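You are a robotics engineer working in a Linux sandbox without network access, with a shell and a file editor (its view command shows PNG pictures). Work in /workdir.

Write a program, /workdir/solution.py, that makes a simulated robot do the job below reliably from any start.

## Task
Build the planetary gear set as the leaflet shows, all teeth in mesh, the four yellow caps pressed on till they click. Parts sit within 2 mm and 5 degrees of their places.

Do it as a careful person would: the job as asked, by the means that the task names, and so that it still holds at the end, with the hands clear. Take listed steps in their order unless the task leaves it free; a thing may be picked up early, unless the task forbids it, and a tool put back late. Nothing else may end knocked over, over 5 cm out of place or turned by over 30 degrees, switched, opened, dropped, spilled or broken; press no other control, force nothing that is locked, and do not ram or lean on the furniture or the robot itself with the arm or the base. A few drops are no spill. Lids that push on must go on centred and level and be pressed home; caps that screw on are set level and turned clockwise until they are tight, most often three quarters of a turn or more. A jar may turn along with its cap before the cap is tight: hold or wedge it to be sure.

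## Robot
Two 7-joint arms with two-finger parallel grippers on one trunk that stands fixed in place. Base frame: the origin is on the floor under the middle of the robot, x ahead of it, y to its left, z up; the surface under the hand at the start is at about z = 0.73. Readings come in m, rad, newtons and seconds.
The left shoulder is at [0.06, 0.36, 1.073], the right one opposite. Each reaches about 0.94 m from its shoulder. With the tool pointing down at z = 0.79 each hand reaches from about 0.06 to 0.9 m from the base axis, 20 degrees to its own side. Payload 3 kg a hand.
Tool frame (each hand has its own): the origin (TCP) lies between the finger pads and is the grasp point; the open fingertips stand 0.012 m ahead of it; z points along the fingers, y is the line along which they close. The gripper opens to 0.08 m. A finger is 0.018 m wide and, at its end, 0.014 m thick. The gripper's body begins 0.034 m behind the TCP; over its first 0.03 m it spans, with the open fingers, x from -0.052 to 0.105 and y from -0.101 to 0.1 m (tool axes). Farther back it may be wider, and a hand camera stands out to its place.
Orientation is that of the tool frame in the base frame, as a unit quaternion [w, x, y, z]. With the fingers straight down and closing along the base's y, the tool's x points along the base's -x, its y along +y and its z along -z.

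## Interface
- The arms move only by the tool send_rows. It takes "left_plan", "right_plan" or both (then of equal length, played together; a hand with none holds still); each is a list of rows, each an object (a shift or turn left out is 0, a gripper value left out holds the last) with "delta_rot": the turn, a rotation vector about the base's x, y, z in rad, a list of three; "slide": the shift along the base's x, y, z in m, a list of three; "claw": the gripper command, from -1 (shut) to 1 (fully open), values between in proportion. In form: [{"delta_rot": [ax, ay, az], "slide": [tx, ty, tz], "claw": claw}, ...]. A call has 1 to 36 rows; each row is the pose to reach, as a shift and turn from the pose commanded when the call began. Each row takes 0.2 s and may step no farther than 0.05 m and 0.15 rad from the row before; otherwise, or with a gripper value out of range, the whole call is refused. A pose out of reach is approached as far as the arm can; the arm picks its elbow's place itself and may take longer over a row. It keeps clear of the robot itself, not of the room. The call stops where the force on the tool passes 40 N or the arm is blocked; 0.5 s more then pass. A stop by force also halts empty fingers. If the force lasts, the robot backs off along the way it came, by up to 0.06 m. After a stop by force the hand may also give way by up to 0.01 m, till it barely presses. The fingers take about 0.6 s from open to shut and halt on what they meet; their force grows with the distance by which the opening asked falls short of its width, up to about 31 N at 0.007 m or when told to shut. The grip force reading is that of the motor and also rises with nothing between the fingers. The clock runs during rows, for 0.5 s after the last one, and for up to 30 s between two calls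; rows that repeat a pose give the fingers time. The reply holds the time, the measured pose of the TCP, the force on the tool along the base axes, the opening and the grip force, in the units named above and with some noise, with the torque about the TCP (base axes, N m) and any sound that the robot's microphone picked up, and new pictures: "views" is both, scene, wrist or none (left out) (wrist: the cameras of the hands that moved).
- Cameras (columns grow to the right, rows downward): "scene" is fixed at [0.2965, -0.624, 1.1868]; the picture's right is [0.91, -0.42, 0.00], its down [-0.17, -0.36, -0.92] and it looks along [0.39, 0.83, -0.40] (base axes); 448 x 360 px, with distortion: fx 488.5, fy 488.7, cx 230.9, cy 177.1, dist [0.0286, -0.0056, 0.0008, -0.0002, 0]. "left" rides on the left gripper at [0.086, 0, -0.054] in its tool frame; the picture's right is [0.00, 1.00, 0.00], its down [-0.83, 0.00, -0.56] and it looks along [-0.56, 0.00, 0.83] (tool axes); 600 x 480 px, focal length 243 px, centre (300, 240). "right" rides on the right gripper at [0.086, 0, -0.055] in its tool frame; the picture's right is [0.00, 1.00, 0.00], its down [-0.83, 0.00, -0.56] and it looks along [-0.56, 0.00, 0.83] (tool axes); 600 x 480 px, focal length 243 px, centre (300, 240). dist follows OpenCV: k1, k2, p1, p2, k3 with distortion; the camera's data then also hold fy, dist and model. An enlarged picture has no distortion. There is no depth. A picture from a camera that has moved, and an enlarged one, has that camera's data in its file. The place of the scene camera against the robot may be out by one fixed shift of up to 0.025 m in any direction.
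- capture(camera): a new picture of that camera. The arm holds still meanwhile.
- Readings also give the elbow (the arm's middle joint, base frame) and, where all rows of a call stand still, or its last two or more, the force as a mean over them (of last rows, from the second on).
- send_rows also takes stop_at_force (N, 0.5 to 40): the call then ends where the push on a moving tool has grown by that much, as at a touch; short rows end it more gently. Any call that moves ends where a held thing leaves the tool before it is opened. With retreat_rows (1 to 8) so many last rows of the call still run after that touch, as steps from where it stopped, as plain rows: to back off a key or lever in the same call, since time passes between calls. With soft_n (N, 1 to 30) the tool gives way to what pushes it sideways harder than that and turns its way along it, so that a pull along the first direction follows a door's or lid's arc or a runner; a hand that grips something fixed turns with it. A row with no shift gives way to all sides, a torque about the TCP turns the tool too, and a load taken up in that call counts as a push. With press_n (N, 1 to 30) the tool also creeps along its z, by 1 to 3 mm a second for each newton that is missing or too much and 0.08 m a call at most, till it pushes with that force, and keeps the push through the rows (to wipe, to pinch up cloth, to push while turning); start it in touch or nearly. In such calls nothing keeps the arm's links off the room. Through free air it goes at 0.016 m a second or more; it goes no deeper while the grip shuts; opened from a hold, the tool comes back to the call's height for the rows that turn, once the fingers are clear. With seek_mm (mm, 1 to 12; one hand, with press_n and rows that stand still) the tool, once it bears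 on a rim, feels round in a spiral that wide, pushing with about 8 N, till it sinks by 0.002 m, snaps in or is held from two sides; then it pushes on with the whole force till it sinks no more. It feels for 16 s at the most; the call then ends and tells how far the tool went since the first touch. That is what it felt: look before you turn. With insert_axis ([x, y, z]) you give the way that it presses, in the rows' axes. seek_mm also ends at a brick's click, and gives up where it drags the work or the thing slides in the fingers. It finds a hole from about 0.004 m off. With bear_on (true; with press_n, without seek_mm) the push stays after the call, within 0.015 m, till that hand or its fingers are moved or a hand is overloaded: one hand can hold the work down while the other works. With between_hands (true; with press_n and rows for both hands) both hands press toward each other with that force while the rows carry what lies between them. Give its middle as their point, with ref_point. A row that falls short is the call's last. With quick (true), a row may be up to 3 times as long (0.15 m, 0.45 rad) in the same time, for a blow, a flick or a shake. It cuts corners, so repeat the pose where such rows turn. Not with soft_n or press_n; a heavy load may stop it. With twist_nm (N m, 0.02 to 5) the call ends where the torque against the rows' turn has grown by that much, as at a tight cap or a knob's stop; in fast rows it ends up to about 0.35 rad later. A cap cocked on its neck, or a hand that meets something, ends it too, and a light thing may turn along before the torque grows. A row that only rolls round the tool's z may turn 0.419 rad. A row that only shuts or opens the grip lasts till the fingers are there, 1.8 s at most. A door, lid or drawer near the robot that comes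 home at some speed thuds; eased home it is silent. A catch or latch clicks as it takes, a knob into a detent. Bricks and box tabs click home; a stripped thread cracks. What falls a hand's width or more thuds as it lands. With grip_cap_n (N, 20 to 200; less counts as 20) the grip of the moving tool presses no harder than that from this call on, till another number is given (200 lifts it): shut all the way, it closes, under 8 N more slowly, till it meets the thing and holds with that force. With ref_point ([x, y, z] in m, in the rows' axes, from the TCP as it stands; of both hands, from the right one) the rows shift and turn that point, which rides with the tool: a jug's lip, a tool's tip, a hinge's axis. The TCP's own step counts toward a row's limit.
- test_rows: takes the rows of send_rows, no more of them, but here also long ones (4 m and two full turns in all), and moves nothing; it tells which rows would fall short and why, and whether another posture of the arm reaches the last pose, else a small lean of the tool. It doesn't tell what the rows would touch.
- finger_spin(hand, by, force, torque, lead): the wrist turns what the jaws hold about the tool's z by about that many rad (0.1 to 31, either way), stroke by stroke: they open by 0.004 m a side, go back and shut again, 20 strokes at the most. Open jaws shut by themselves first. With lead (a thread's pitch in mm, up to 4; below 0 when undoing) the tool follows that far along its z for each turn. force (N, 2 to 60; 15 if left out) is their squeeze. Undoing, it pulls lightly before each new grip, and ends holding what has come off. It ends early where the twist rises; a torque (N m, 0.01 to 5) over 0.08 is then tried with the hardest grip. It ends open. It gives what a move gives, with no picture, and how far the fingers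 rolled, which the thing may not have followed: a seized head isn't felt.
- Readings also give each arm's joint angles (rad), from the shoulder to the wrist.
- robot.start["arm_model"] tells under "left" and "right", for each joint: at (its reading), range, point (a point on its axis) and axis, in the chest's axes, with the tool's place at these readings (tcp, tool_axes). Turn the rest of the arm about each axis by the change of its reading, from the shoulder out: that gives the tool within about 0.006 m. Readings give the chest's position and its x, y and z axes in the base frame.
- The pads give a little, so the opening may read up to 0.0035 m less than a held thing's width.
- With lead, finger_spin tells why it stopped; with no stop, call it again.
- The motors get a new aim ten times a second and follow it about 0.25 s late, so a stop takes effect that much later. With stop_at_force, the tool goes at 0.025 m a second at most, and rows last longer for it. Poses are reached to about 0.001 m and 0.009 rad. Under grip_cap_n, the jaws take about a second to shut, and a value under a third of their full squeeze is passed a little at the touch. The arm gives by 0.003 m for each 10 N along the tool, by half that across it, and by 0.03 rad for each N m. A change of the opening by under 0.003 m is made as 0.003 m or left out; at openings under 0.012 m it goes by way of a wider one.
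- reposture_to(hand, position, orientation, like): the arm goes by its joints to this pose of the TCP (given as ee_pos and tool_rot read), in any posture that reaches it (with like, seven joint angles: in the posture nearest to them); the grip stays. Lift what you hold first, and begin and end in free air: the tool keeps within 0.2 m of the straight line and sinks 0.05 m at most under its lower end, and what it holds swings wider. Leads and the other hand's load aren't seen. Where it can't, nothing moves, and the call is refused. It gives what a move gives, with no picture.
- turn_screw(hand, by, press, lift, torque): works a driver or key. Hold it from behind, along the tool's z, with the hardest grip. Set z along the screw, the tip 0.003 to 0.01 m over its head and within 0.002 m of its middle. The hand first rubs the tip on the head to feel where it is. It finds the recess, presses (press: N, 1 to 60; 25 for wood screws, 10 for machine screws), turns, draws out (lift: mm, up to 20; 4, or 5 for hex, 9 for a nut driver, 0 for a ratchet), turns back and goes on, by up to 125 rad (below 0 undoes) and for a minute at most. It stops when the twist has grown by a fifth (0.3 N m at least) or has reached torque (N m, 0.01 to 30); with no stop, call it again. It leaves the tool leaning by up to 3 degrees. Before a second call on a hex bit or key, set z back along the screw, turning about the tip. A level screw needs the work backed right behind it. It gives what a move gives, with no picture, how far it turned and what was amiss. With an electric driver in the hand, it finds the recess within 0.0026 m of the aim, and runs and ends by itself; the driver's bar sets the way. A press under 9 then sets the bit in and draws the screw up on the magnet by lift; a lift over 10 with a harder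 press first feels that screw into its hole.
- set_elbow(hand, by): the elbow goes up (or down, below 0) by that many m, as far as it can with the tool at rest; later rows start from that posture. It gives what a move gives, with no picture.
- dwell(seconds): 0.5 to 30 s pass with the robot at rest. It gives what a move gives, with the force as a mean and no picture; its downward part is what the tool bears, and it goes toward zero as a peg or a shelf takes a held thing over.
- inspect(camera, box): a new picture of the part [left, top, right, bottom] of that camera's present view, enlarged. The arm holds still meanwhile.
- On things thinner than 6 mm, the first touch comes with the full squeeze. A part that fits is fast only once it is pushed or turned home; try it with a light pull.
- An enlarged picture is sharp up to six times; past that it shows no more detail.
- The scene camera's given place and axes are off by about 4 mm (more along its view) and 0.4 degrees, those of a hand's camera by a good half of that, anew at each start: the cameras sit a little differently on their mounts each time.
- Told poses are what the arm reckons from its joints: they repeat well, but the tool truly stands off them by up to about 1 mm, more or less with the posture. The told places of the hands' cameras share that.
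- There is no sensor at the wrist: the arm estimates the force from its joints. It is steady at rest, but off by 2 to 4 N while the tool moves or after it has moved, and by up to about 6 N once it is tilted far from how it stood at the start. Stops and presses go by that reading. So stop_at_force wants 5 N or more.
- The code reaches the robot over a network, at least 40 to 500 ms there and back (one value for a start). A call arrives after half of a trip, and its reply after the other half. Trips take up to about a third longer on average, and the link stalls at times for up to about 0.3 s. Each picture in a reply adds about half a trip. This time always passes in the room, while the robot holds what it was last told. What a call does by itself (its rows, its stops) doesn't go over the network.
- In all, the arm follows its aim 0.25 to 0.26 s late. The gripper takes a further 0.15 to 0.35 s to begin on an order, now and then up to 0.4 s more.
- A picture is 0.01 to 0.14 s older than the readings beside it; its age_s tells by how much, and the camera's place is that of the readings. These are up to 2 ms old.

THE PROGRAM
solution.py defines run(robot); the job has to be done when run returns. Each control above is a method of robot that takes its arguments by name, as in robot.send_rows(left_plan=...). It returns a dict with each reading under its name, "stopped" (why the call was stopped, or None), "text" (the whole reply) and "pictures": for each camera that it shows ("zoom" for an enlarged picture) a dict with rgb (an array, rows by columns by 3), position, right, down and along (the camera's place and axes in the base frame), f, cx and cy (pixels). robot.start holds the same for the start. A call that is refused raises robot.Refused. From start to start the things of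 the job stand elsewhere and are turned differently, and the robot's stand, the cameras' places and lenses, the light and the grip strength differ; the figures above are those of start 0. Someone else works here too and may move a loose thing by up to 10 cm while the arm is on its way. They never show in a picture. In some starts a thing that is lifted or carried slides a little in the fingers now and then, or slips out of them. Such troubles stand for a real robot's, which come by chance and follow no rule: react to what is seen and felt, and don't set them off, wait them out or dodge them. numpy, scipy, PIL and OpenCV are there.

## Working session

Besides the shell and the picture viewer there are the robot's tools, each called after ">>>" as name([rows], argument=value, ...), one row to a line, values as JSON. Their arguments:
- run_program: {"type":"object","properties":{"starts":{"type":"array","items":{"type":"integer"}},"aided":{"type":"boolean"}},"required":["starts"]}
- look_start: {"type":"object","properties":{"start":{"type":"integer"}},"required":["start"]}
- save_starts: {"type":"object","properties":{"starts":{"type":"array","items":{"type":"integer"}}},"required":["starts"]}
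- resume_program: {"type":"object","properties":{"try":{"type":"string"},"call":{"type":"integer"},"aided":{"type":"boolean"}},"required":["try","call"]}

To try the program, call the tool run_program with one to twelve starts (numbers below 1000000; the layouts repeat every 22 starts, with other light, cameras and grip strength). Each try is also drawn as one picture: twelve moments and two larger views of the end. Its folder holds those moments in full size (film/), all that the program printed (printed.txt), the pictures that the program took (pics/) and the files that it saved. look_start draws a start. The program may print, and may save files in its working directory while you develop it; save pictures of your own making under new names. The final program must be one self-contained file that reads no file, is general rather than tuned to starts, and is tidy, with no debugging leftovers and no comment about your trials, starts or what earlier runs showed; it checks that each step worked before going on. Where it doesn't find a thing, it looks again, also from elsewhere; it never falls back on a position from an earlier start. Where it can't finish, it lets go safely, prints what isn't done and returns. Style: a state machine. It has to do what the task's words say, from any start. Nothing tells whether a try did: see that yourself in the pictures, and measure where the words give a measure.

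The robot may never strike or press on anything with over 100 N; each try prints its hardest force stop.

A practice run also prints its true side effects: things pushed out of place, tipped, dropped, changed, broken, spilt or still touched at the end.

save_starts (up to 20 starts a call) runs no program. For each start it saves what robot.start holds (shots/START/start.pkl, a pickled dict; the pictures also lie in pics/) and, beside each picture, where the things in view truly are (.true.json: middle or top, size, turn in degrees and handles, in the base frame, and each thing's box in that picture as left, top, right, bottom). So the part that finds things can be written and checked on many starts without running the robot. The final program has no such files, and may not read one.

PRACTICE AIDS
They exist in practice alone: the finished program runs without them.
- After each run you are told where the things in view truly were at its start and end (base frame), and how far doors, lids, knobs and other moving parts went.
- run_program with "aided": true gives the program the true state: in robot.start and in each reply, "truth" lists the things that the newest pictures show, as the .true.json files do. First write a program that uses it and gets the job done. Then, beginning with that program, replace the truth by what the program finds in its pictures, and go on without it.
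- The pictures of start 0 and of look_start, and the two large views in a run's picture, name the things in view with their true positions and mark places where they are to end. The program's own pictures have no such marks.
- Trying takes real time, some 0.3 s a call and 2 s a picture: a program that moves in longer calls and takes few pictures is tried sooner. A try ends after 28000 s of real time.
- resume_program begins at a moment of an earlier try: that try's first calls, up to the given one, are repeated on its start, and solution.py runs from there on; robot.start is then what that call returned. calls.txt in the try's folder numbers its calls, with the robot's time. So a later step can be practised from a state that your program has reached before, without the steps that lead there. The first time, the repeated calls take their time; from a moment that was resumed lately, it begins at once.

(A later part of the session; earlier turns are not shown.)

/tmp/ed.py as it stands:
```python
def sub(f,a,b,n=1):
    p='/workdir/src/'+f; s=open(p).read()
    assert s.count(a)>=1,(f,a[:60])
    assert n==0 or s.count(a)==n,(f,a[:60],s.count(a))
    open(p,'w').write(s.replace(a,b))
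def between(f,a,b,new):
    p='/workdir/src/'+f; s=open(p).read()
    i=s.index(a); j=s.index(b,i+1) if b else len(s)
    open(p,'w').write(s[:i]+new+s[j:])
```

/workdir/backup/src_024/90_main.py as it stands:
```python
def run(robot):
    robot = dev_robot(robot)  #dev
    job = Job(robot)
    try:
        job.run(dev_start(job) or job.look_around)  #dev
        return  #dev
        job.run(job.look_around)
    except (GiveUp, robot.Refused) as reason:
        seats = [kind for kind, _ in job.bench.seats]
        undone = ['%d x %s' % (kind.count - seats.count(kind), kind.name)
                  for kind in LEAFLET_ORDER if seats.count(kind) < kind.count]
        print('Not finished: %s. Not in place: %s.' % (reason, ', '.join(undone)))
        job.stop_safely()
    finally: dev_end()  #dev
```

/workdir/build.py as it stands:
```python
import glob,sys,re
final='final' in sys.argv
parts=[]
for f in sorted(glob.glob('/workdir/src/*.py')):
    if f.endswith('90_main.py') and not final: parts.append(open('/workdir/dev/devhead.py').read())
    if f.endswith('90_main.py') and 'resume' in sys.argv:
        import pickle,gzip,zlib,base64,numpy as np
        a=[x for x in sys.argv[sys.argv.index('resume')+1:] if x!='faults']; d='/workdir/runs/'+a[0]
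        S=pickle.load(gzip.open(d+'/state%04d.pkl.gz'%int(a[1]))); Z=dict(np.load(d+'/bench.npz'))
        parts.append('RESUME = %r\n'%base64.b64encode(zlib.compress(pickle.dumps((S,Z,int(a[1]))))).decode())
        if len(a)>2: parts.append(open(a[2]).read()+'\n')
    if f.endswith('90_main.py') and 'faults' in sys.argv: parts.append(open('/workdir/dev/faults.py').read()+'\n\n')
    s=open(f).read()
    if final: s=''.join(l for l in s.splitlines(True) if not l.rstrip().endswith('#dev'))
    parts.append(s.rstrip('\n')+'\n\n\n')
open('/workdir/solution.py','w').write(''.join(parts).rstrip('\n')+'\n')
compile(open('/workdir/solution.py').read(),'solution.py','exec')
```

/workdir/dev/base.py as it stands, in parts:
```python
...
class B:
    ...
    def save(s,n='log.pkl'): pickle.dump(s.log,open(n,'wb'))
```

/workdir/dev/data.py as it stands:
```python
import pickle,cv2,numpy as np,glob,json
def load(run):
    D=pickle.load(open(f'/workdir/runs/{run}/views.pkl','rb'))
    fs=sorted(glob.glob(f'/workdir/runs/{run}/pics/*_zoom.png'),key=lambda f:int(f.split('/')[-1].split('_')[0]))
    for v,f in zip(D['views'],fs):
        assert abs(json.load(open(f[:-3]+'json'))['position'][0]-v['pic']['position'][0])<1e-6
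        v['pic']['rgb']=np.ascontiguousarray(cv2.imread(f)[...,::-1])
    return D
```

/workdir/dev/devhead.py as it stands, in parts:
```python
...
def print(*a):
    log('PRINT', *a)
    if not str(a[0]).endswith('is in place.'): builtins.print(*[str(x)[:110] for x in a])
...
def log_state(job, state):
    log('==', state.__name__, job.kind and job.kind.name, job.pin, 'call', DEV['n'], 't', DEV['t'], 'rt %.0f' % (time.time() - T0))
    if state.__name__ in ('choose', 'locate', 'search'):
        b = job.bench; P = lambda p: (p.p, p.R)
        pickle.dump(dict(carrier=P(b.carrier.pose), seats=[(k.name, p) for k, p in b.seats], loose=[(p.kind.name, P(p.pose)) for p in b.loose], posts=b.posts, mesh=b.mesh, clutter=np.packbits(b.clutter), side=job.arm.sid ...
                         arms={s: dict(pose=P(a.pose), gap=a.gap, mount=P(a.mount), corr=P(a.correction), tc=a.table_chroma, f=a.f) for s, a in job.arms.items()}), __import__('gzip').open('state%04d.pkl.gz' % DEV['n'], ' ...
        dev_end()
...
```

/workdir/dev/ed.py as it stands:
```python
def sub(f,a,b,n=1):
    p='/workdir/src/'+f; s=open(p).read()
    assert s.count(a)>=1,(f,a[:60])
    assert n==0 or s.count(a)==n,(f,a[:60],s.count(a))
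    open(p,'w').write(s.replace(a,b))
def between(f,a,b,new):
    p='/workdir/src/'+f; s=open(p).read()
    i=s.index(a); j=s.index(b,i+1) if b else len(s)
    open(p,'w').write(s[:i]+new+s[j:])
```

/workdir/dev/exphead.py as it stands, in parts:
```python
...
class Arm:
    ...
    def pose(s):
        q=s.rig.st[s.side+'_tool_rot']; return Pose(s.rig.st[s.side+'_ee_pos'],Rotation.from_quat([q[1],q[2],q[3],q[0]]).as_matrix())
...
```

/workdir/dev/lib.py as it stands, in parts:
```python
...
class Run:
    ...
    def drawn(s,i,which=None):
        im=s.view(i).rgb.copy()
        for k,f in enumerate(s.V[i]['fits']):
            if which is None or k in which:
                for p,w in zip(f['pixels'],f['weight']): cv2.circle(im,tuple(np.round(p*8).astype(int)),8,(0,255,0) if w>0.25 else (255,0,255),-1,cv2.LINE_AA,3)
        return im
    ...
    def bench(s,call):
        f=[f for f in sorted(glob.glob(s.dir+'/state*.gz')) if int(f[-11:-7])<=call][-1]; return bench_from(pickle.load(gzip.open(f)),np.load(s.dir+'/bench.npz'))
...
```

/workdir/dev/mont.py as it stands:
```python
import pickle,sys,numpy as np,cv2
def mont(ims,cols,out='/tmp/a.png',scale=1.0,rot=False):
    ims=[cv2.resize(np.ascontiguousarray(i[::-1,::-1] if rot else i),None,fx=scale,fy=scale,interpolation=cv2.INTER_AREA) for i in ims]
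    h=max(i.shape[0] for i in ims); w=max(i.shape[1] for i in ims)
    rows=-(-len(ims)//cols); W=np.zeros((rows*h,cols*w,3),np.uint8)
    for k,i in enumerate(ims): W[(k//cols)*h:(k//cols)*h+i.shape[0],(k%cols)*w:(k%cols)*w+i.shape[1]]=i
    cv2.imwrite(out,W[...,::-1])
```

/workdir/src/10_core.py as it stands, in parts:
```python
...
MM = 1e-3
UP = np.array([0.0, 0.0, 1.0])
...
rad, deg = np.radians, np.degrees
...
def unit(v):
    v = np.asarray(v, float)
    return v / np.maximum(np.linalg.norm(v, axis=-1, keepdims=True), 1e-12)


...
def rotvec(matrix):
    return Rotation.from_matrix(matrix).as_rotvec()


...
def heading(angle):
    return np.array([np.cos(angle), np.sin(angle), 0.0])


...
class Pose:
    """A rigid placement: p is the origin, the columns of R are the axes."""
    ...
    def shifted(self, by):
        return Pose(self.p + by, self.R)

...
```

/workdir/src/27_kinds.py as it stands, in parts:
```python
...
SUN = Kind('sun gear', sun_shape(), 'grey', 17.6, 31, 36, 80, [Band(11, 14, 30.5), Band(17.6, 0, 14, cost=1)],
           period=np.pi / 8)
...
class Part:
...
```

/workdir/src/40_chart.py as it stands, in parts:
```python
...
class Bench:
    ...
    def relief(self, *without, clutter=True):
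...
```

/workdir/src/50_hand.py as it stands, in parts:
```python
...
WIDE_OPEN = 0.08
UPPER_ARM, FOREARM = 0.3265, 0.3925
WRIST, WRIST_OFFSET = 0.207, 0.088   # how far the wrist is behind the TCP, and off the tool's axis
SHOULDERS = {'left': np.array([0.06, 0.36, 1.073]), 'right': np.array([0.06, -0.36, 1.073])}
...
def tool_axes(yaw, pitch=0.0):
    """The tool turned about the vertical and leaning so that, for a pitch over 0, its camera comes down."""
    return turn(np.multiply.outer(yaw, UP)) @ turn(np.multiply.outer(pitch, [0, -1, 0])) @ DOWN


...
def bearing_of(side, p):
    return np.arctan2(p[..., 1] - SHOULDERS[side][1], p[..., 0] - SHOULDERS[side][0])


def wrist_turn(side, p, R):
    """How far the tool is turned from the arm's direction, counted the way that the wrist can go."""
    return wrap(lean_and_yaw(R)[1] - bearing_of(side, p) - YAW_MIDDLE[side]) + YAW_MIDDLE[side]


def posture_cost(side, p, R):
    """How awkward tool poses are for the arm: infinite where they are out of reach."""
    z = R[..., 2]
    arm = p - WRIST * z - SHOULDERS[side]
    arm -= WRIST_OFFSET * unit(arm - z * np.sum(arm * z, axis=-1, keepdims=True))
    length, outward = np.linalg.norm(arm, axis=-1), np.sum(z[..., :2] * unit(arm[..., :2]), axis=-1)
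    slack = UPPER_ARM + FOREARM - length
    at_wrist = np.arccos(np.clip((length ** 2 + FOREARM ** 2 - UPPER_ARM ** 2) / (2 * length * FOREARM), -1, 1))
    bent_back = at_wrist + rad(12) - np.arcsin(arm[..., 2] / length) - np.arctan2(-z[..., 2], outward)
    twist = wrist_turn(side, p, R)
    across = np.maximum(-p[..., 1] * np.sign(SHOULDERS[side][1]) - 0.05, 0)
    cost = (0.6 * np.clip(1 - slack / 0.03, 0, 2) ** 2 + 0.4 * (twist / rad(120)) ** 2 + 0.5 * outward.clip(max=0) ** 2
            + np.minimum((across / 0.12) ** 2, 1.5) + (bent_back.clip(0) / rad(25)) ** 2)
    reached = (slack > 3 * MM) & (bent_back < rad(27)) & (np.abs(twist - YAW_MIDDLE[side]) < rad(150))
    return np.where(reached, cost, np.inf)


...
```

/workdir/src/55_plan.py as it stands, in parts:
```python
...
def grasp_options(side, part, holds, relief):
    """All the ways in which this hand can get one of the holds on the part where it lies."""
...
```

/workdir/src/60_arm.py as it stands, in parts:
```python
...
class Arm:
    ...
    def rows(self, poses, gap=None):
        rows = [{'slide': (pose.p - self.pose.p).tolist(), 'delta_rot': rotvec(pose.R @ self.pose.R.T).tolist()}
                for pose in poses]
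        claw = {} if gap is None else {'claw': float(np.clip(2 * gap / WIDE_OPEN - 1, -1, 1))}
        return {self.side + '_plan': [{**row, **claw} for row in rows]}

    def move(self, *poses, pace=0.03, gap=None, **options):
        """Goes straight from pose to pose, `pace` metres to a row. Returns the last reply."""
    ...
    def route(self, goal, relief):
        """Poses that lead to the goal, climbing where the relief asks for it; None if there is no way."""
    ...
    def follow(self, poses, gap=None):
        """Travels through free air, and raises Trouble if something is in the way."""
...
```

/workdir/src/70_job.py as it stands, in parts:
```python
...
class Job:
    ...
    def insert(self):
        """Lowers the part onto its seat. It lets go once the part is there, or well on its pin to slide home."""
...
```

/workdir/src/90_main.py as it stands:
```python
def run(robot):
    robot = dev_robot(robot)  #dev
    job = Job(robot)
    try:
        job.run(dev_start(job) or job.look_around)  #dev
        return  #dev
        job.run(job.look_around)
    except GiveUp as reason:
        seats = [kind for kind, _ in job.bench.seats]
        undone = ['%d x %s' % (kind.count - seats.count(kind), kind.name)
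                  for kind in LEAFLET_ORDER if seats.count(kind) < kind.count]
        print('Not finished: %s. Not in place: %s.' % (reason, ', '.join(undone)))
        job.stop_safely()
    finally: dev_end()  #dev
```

```bash
cd /workdir/dev && cat > t26.py <<'E'
from lib import *
R=Run('025_start50'); B=R.bench(215)
part=[p for p in B.loose if p.kind is SUN][0]; print(part.middle*1e3)
import lib
for back in (0,2,4,6,8,10,14,18):
    q=Part(SUN,part.pose.shifted(-back*MM*heading(bearing_of('left',part.middle))))
    out=[]
    for holds in (holds_of,askew_holds_of):
        o=grasp_options('left',q,holds(SUN),B.relief(part,clutter=False)); o.sort(key=lambda o:o.cost)
        out.append((len(o),[(round(x.cost,1),round(deg(np.arcsin(x.tool.R[2,0]))),round(deg(wrist_turn('left',x.tool.p,x.tool.R)))) for x in o[:2]]))
    print(back,out)
E
python3 t26.py; python3 - <<'E'
import sys; sys.path.insert(0,'/workdir/dev')
from lib import *
R=Run('025_start50'); Image.fromarray(R.drawn(64)).save('/workdir/dev/o1.png')
E
```

```text
[947.64 487.63 745.25]
0 [(0, []), (0, [])]
2 [(8, [(np.float64(2.5), 45, -190), (np.float64(2.6), 50, -190)]), (0, [])]
4 [(34, [(np.float64(2.3), 45, -190), (np.float64(2.3), 50, -190)]), (0, [])]
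6 [(50, [(np.float64(1.9), 45, -190), (np.float64(2.2), 50, -190)]), (0, [])]
8 [(72, [(np.float64(1.8), 45, -190), (np.float64(2.1), 50, -180)]), (0, [])]
10 [(102, [(np.float64(1.7), 45, -190), (np.float64(1.8), 40, -190)]), (0, [])]
14 [(180, [(np.float64(1.0), -35, -10), (np.float64(1.2), -35, -10)]), (0, [])]
18 [(268, [(np.float64(0.8), -35, -10), (np.float64(0.9), -35, 0)]), (0, [])]
```

```bash
cd /workdir && cat dev/x_press.py | head -20; cat > dev/x_reach.py <<'E'
def EXPERIMENT(job):
    arm = job.arms['left']
    part = [p for p in job.bench.loose if p.kind is SUN][0]
    b = bearing_of('left', part.middle)
    def slack(p, R):
        z = R[:, 2]; a = p - WRIST * z - SHOULDERS['left']; a -= WRIST_OFFSET * unit(a - z * (a @ z))
        return UPPER_ARM + FOREARM - np.linalg.norm(a)
    for name, R in (('cam low', tool_axes(b, rad(35))), ('flipped', tool_axes(b - np.pi, rad(-47)))):
        goal = Pose(part.middle + UP * 0.06 - heading(b) * 0.04, R)
        arm.follow(arm.route(goal, job.bench.relief()))
        for out in range(36, 68, 3):
            t = goal.shifted(heading(b) * out * MM)
            txt = job.arms['left'].robot.test_rows(**arm.rows([t]))['text']
            builtins.print(name, 'slack %.1f' % (slack(t.p, t.R) * 1e3), txt[:130].replace('\n', ' '))
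        for out in range(36, 68, 6):
            t = goal.shifted(heading(b) * out * MM)
            r = arm.move(t, pace=0.005)
            builtins.print(name, 'slack %.1f' % (slack(t.p, t.R) * 1e3), 'err', (arm.pose.p - t.p) * 1e3, '%.1f' % deg(np.linalg.norm(rotvec(arm.pose.R @ t.R.T))), r['left_ft_force'], r['left_joint angles'][3], r['stopped'])
        arm.move(goal)
E
python3 build.py resume 025_start50 215 dev/x_reach.py
```

```text
def EXPERIMENT(job):
    R = DEV['robot']
    def truth(tag):
        r = R.capture(camera=job.arm.side)
        log('TRUTH', tag, [(t['centre'], t['tilt'], t['foot_top_z']) for t in r['truth'] if 'cap' in t['name'] and abs(t['centre'][0] - 0.59) < 0.01])
    state = job.choose
    while state.__name__ != 'insert':
        state = state()
    arm, kind = job.arm, job.kind
    seated = job.seated_tool()
    arm.move(seated.shifted(UP * 2.5 * MM), pace=2.5 * MM, stop_at_force=6)
    truth('held')
    job.let_go(job.seating.gap); arm.move(arm.pose.shifted(UP * 8 * MM), arm.pose.shifted(UP * (CARRIER.height + 25 * MM - kind.seat)), pace=8 * MM)
    truth('released')
    held = Pose([0, 0, 12 * MM + CAP.height], DOWN)
    relief = job.bench.relief()
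    option = seating_options(arm.side, CAP, held, 0, job.bench.seat(CAP, job.pin), relief)[0]
    log('option', option.tool.p, option.tool.R, seated.p, seated.R)
    arm.set_gap(0)
    arm.follow(arm.route(option.tool.shifted(UP * 3 * MM), relief))
```

>>> resume_program(try="025_start50", call=215)

```text
start 50: the program ran to its end; ended at 465 s after 39 calls; force stops 0; side effects: none; picture: runs/026_start50/film.png
truly, at the start (base frame, m): planet carrier middle [0.72, 0.135, 0.77], turned -90.0 degrees; thrust ring middle [0.69, 0.29, 0.749], turned -90.0 degrees; sun gear middle [0.895, 0.462, 0.75], turned -37.0 degrees; ring gear middle [0.792, 0.333, 0.754], turned -12.0 degrees; carrier plate middle [0.646, 0.36, 0.746], turned 177.0 degrees; pilot bearing middle [0.695, 0.54, 0.739], turned -48.0 degrees; flanged bush middle [0.771, -0.078, 0.748], turned 180.0 degrees; planet gear middle [0.646, -0.268, 0.742], turned 85.0 degrees; flanged bush middle [0.746, -0.023, 0.748], turned 129.0 degrees; planet gear middle [0.826, 0.027, 0.742], turned -93.0 degrees; flanged bush middle [0.703, -0.254, 0.748], turned -178.0 degrees; planet gear middle [0.886, -0.094, 0.744], turned -164.0 degrees; flanged bush middle [0.832, -0.266, 0.743], turned -94.0 degrees; planet gear middle [0.627, -0.195, 0.742], turned -157.0 degrees; retaining cap middle [0.662, -0.129, 0.745], turned -23.0 degrees; retaining cap middle [0.695, -0.077, 0.745], turned -34.0 degrees
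truly, at the end (base frame, m): planet carrier middle [0.72, 0.135, 0.77], turned -90.0 degrees; thrust ring middle [0.72, 0.135, 0.764], turned -135.0 degrees; sun gear middle [0.949, 0.487, 0.745], turned -37.0 degrees; ring gear middle [0.792, 0.333, 0.754], turned -12.0 degrees; carrier plate middle [0.646, 0.36, 0.746], turned 177.0 degrees; pilot bearing middle [0.695, 0.54, 0.739], turned -48.0 degrees; flanged bush middle [0.771, -0.078, 0.748], turned 180.0 degrees; planet gear middle [0.646, -0.268, 0.742], turned 85.0 degrees; flanged bush middle [0.746, -0.023, 0.748], turned 129.0 degrees; planet gear middle [0.826, 0.027, 0.742], turned -93.0 degrees; flanged bush middle [0.703, -0.254, 0.748], turned -178.0 degrees; planet gear middle [0.886, -0.094, 0.744], turned -164.0 degrees; flanged bush middle [0.832, -0.266, 0.743], turned -94.0 degrees; planet gear middle [0.627, -0.195, 0.742], turned -157.0 degrees; retaining cap middle [0.662, -0.129, 0.745], turned -23.0 degrees; retaining cap middle [0.695, -0.077, 0.745], turned -34.0 degrees
pos
cam low slack -22.0 left hand would fall short: row 1 (row 1: the arm is stretched; short by 0.023 m and 0.0 rad; no clear posture reaches the last po
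cam low slack -25.0 left hand would fall short: row 1 (row 1: the arm is stretched; short by 0.025 m and 0.0 rad; no clear posture reaches the last po
cam low slack -27.9 left hand would fall short: row 1 (row 1: the arm is stretched; short by 0.028 m and 0.0 rad; no clear posture reaches the last po
cam low slack 1.5 err [-0.08 -0.37 -0.45] 0.4 [-0.3, -1.4, 0.5] 0.599 None
cam low slack -4.4 err [-4.82 -0.82 -0.75] 0.4 [-0.5, -1.7, -0.7] 0.49 None
cam low slack -10.3 err [-10.66  -1.87  -0.45] 0.3 [-0.5, -1.7, -0.6] 0.49 None
cam low slack -16.1 err [-16.3   -2.63   1.25] 0.3 [-0.3, -1.1, -0.8] 0.499 None
cam low slack -22.0 err [-21.94  -3.48   1.35] 0.2 [-0.5, -0.4, 0.2] 0.44 None
cam low slack -27.9 err [-27.78  -4.24   1.05] 0.2 [-0.4, -0.2, -0.2] 0.44 None
flipped slack 11.4 every row is in reach
flipped slack 8.5 every row is in reach
flipped slack 5.6 every row is in reach
flipped slack 2.7 every row is in reach
flipped slack -0.2 every row is in reach
flipped slack -3.1 left hand would fall short: row 1 (row 1: the arm is stretched; short by 0.005 m and 0.0 rad; no clear posture reaches the last po
flipped slack -6.0 left hand would fall short: row 1 (row 1: the arm is stretched; short by 0.008 m and 0.0 rad; no clear posture reaches the last po
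flipped slack -8.9 left hand would fall short: row 1 (row 1: the arm is stretched; short by 0.01 m and 0.0 rad; no clear posture reaches the last pos
flipped slack -11.7 left hand would fall short: row 1 (row 1: the arm is stretched; short by 0.014 m and 0.0 rad; no clear posture reaches the last po
flipped slack -14.6 left hand would fall short: row 1 (row 1: the arm is stretched; short by 0.017 m and 0.0 rad; no clear posture reaches the last po
flipped slack -17.5 left hand would fall short: row 1 (row 1: the arm is stretched; short by 0.02 m and 0.0 rad; no clear posture reaches the last pos
flipped slack 11.4 err [ 0.12  0.33 -0.25] 0.1 [-1.5, -1.7, 2.0] 0.726 None
flipped slack 5.6 err [ 0.08 -0.02  0.45] 0.2 [-0.5, -1.5, 0.1] 0.627 None
flipped slack -0.2 err [-0.16  0.83  0.35] 0.3 [-1.2, -0.3, -0.6] 0.464 None
flipped slack -6.0 err [-6.   -0.23  0.05] 0.2 [-3.1, -1.5, -1.1] 0.532 None
flipped slack -11.7 err [-12.04  -0.98   0.45] 0.2 [-2.0, -1.1, -0.7] 0.532 None
flipped slack -17.5 err [-17.98  -1.84   0.45] 0.2 [-2.1, -1.1, -0.8] 0.532 None
```

```bash
cd /workdir && sed -i 's/reached = (slack > 3 \* MM)/reached = (slack > 0.3 * MM)/' src/50_hand.py && grep -n "reached =" src/50_hand.py && (cd dev && python3 t26.py | head -3) && cat > dev/x_one.py <<'E'
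def EXPERIMENT(job):
    state = job.choose
    while state and len(job.bench.seats) < 2:
        log_state(job, state)
        try: state = state()
        except Trouble as t:
            print('Trouble', t); state = job.recover
E
python3 build.py resume 025_start50 215 dev/x_one.py
```

```text
65:    reached = (slack > 0.3 * MM) & (bent_back < rad(27)) & (np.abs(twist - YAW_MIDDLE[side]) < rad(150))
[947.64 487.63 745.25]
0 [(14, [(np.float64(2.5), 50, -190), (np.float64(2.5), 45, -190)]), (0, [])]
2 [(30, [(np.float64(2.4), 45, -190), (np.float64(2.4), 50, -190)]), (0, [])]
```

>>> resume_program(try="025_start50", call=215)

```text
start 50: the program ran to its end; ended at 437 s after 4 calls; force stops 0; side effects: none; picture: runs/027_start50/film.png
truly, at the start (base frame, m): planet carrier middle [0.72, 0.135, 0.77], turned -90.0 degrees; thrust ring middle [0.69, 0.29, 0.749], turned -90.0 degrees; sun gear middle [0.895, 0.462, 0.75], turned -37.0 degrees; ring gear middle [0.792, 0.333, 0.754], turned -12.0 degrees; carrier plate middle [0.646, 0.36, 0.746], turned 177.0 degrees; pilot bearing middle [0.695, 0.54, 0.739], turned -48.0 degrees; flanged bush middle [0.771, -0.078, 0.748], turned 180.0 degrees; planet gear middle [0.646, -0.268, 0.742], turned 85.0 degrees; flanged bush middle [0.746, -0.023, 0.748], turned 129.0 degrees; planet gear middle [0.826, 0.027, 0.742], turned -93.0 degrees; flanged bush middle [0.703, -0.254, 0.748], turned -178.0 degrees; planet gear middle [0.886, -0.094, 0.744], turned -164.0 degrees; flanged bush middle [0.832, -0.266, 0.743], turned -94.0 degrees; planet gear middle [0.627, -0.195, 0.742], turned -157.0 degrees; retaining cap middle [0.662, -0.129, 0.745], turned -23.0 degrees; retaining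 cap middle [0.695, -0.077, 0.745], turned -34.0 degrees
truly, at the end (base frame, m): planet carrier middle [0.72, 0.135, 0.77], turned -90.0 degrees; thrust ring middle [0.72, 0.135, 0.764], turned -135.0 degrees; sun gear middle [0.949, 0.487, 0.745], turned -37.0 degrees; ring gear middle [0.792, 0.333, 0.754], turned -12.0 degrees; carrier plate middle [0.646, 0.36, 0.746], turned 177.0 degrees; pilot bearing middle [0.695, 0.54, 0.739], turned -48.0 degrees; flanged bush middle [0.771, -0.078, 0.748], turned 180.0 degrees; planet gear middle [0.646, -0.268, 0.742], turned 85.0 degrees; flanged bush middle [0.746, -0.023, 0.748], turned 129.0 degrees; planet gear middle [0.826, 0.027, 0.742], turned -93.0 degrees; flanged bush middle [0.703, -0.254, 0.748], turned -178.0 degrees; planet gear middle [0.886, -0.094, 0.744], turned -164.0 degrees; flanged bush middle [0.832, -0.266, 0.743], turned -94.0 degrees; planet gear middle [0.627, -0.195, 0.742], turned -157.0 degrees; retaining cap middle [0.662, -0.129, 0.745], turned -23.0 degrees; retaining cap middle [0.695, -0.077, 0.745], turned -34.0 degrees
Not finished: no hand can take the sun gear. Not in place: 1 x sun gear, 4 x bush, 4 x planet gear, 1 x ring g
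```

```bash
cd /workdir && cut -c1-250 runs/027_start50/log.txt | tail; cat runs/027_start50/calls.txt | tail -5
```

```text
stock [('ring ', [791, 334, 755], 1), ('carri', [645, 360, 746], 0), ('pilot', [694, 540, 740], 18), ('plane', [825, 29, 742], 21), ('plane', [647, -269, 742], 19), ('plane', [886, -95, 744], 32), ('plane', [627, -196, 741], 19), ('bush', [745, -22, 
== experiment None None call 215 t 0 rt 1
== choose None None call 215 t 0 rt 1
   test left hand would fall short: row 30, 31, 32 (row 30: the arm is stretched; short by 0.003 m and 3.334 rad; another posture of the arm reaches the last pose)
   test left hand would fall short: row 30, 31, 32 (row 30: the arm is stretched; short by 0.003 m and 3.334 rad; another posture of the arm reaches the last pose)
PRINT Not finished: no hand can take the sun gear. Not in place: 1 x sun gear, 4 x bush, 4 x planet gear, 1 x ring gear, 1 x carrier plate, 4 x cap, 1 x pilot bearing.
 #218 l t432 p [925.  484.8 936.1] e [-0.1 -0.2 -0.3] 0.1 F [-1.0, -0.6, -0.7] gap 30.8/0N el -15/390 j -0.1,1.0,-0.2   
 #219 l t437 p [ 379.7  360.  1029.5] e [-0.3  0.  -0.5] 0.4 F [1.2, 0.0, -0.2] gap 30.8/0N el 40/400 j 0.2,-0.7,-0.2   
215 427.0 s inspect
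216 428.4 s test_rows
217 429.2 s test_rows
218 431.9 s send_rows
219 436.7 s send_rows
```

```bash
cd /workdir && grep -h "   test " runs/0[12]*/log.txt | sed 's/.*(row [0-9]*: //' | sed 's/short by [0-9.]* m and \([0-9]\)[0-9.]* rad/short \1 rad/' | sort | uniq -c | sort -rn | head; cd dev && python3 - <<'E'
from ed import *
between('60_arm.py','    def rows(self, poses, gap=None):','    def move(','''    def rows(self, poses, gap=None):
        claw = {} if gap is None else {'claw': float(np.clip(2 * gap / WIDE_OPEN - 1, -1, 1))}
        rows, spin = [], np.zeros(3)
        for pose in poses:
            short_way = rotvec(pose.R @ self.pose.R.T)
            long_way = short_way - 2 * np.pi * unit(short_way)
            spin = min(short_way, long_way, key=lambda way: np.linalg.norm(way - spin))
            rows.append({'slide': (pose.p - self.pose.p).tolist(), 'delta_rot': spin.tolist(), **claw})
        return {self.side + '_plan': rows}

''')
E
cd .. && python3 build.py resume 025_start50 215 dev/x_one.py
```

```text
     10 joint 7 at its end (1 is at the shoulder); short 0 rad; another posture of the arm reaches the last pose)
      6 joint 7 at its end (1 is at the shoulder); short 1 rad; another posture of the arm reaches the last pose)
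      4 the arm is stretched; short 5 rad; another posture of the arm reaches the last pose)
      4 the arm is stretched; short 3 rad; another posture of the arm reaches the last pose)
      4 joint 7 at its end (1 is at the shoulder); short 2 rad; another posture of the arm reaches the last pose)
      3 joint 2, 7 at its end (1 is at the shoulder); short 1 rad; another posture of the arm reaches the last pose)
      2 the arm would meet the robot's body; short 2 rad; another posture of the arm reaches the last pose)
      2 the arm is stretched; short 2 rad; another posture of the arm reaches the last pose)
      1 the arm is stretched; short 4 rad; another posture of the arm reaches the last pose)
      1 the arm is stretched; short 0 rad; no clear posture reaches the last pose from here)
```

>>> resume_program(try="025_start50", call=215)

```text
start 50: the program ran to its end; ended at 504 s after 38 calls; force stops 0; side effects: none; picture: runs/028_start50/film.png
truly, at the start (base frame, m): planet carrier middle [0.72, 0.135, 0.77], turned -90.0 degrees; thrust ring middle [0.69, 0.29, 0.749], turned -90.0 degrees; sun gear middle [0.895, 0.462, 0.75], turned -37.0 degrees; ring gear middle [0.792, 0.333, 0.754], turned -12.0 degrees; carrier plate middle [0.646, 0.36, 0.746], turned 177.0 degrees; pilot bearing middle [0.695, 0.54, 0.739], turned -48.0 degrees; flanged bush middle [0.771, -0.078, 0.748], turned 180.0 degrees; planet gear middle [0.646, -0.268, 0.742], turned 85.0 degrees; flanged bush middle [0.746, -0.023, 0.748], turned 129.0 degrees; planet gear middle [0.826, 0.027, 0.742], turned -93.0 degrees; flanged bush middle [0.703, -0.254, 0.748], turned -178.0 degrees; planet gear middle [0.886, -0.094, 0.744], turned -164.0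 degrees; flanged bush middle [0.832, -0.266, 0.743], turned -94.0 degrees; planet gear middle [0.627, -0.195, 0.742], turned -157.0 degrees; retaining cap middle [0.662, -0.129, 0.745], turned -23.0 degrees; retaining cap middle [0.695, -0.077, 0.745], turned -34.0 degrees
truly, at the end (base frame, m): planet carrier middle [0.72, 0.135, 0.77], turned -90.0 degrees; thrust ring middle [0.72, 0.135, 0.764], turned -135.0 degrees; sun gear middle [0.72, 0.135, 0.781], turned 177.0 degrees; ring gear middle [0.792, 0.333, 0.754], turned -12.0 degrees; carrier plate middle [0.646, 0.36, 0.746], turned 177.0 degrees; pilot bearing middle [0.695, 0.54, 0.739], turned -48.0 degrees; flanged bush middle [0.771, -0.078, 0.748], turned 180.0 degrees; planet gear middle [0.646, -0.268, 0.742], turned 85.0 degrees; flanged bush middle [0.746, -0.023, 0.748], turned 129.0 degrees; planet gear middle [0.826, 0.027, 0.742], turned -93.0 degrees; flanged bush middle [0.703, -0.254, 0.748], turned -178.0 degrees; planet gear middle [0.886, -0.094, 0.744], turned -164.0 degrees; flanged bush middle [0.832, -0.266, 0.743], turned -94.0 degrees; planet gear middle [0.627, -0.195, 0.742], turned -157.0 degrees; retaining cap middle [0.662, -0.129, 0.745], turned -23.0 degrees; retaining cap middle [0.695, -0.077, 0.745], turned -34.0 degrees
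```

```bash
cd /workdir && grep "^==\|plan\|STOP\|test\|park\|held moved" runs/028_start50/log.txt | cut -c1-150 | head -30; python3 build.py
```

```text
stock [('ring ', [791, 334, 755], 1), ('carri', [645, 360, 746], 0), ('pilot', [694, 540, 740], 18), ('plane', [825, 29, 742], 21), ('plane', [647, -2
== experiment None None call 215 t 0 rt 1
== choose None None call 215 t 0 rt 1
   plan left cost 6.0 direct False tilt 0 pitch 50 held [-20.04   0.    25.3 ] lean -50 roll 0 twist -190 gap 42.2
== take sun gear None call 218 t 436.3 rt 9
   v1 sun gear q 0.70 n 248 at [949.  488.1 765.3] tilt 0.9 held moved [0.8  0.18 0.28] 0.2
== set_down sun gear None call 225 t 445.0 rt 21
   v2 sun gear q 0.76 n 248 at [449.7  69.3 760.8] tilt 5.1 held moved [ 0.   -0.02 -0.11] 0.0
   park tilt 5 rise 0.0 above 14.1
== locate sun gear None call 232 t 463.4 rt 50
== choose sun gear None call 235 t 467.2 rt 55
   plan left cost 0.0 direct True tilt 0 pitch 0 held [ 0.    0.   28.75] lean -0 roll 0 twist 0 gap 29.0
== take sun gear None call 237 t 477.5 rt 69
   v5 sun gear q 0.66 n 258 at [450.4  69.7 766.5] tilt 0.6 held moved [ 0.38  0.22 -0.18] 0.5
== carry sun gear None call 244 t 486.4 rt 81
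== line_up sun gear None call 246 t 490.9 rt 86
   v6 sun gear q 0.63 n 262 at [719.7 136.5 830.7] tilt 0.2 held moved [-0.04  0.02 -0.05] 0.2
   v7 sun gear q 0.62 n 262 at [719.5 136.4 829.8] tilt 0.4 held moved [-0.09  0.03  0.04] 0.1
== insert sun gear None call 249 t 493.2 rt 92
== check sun gear None call 252 t 503.4 rt 104
```

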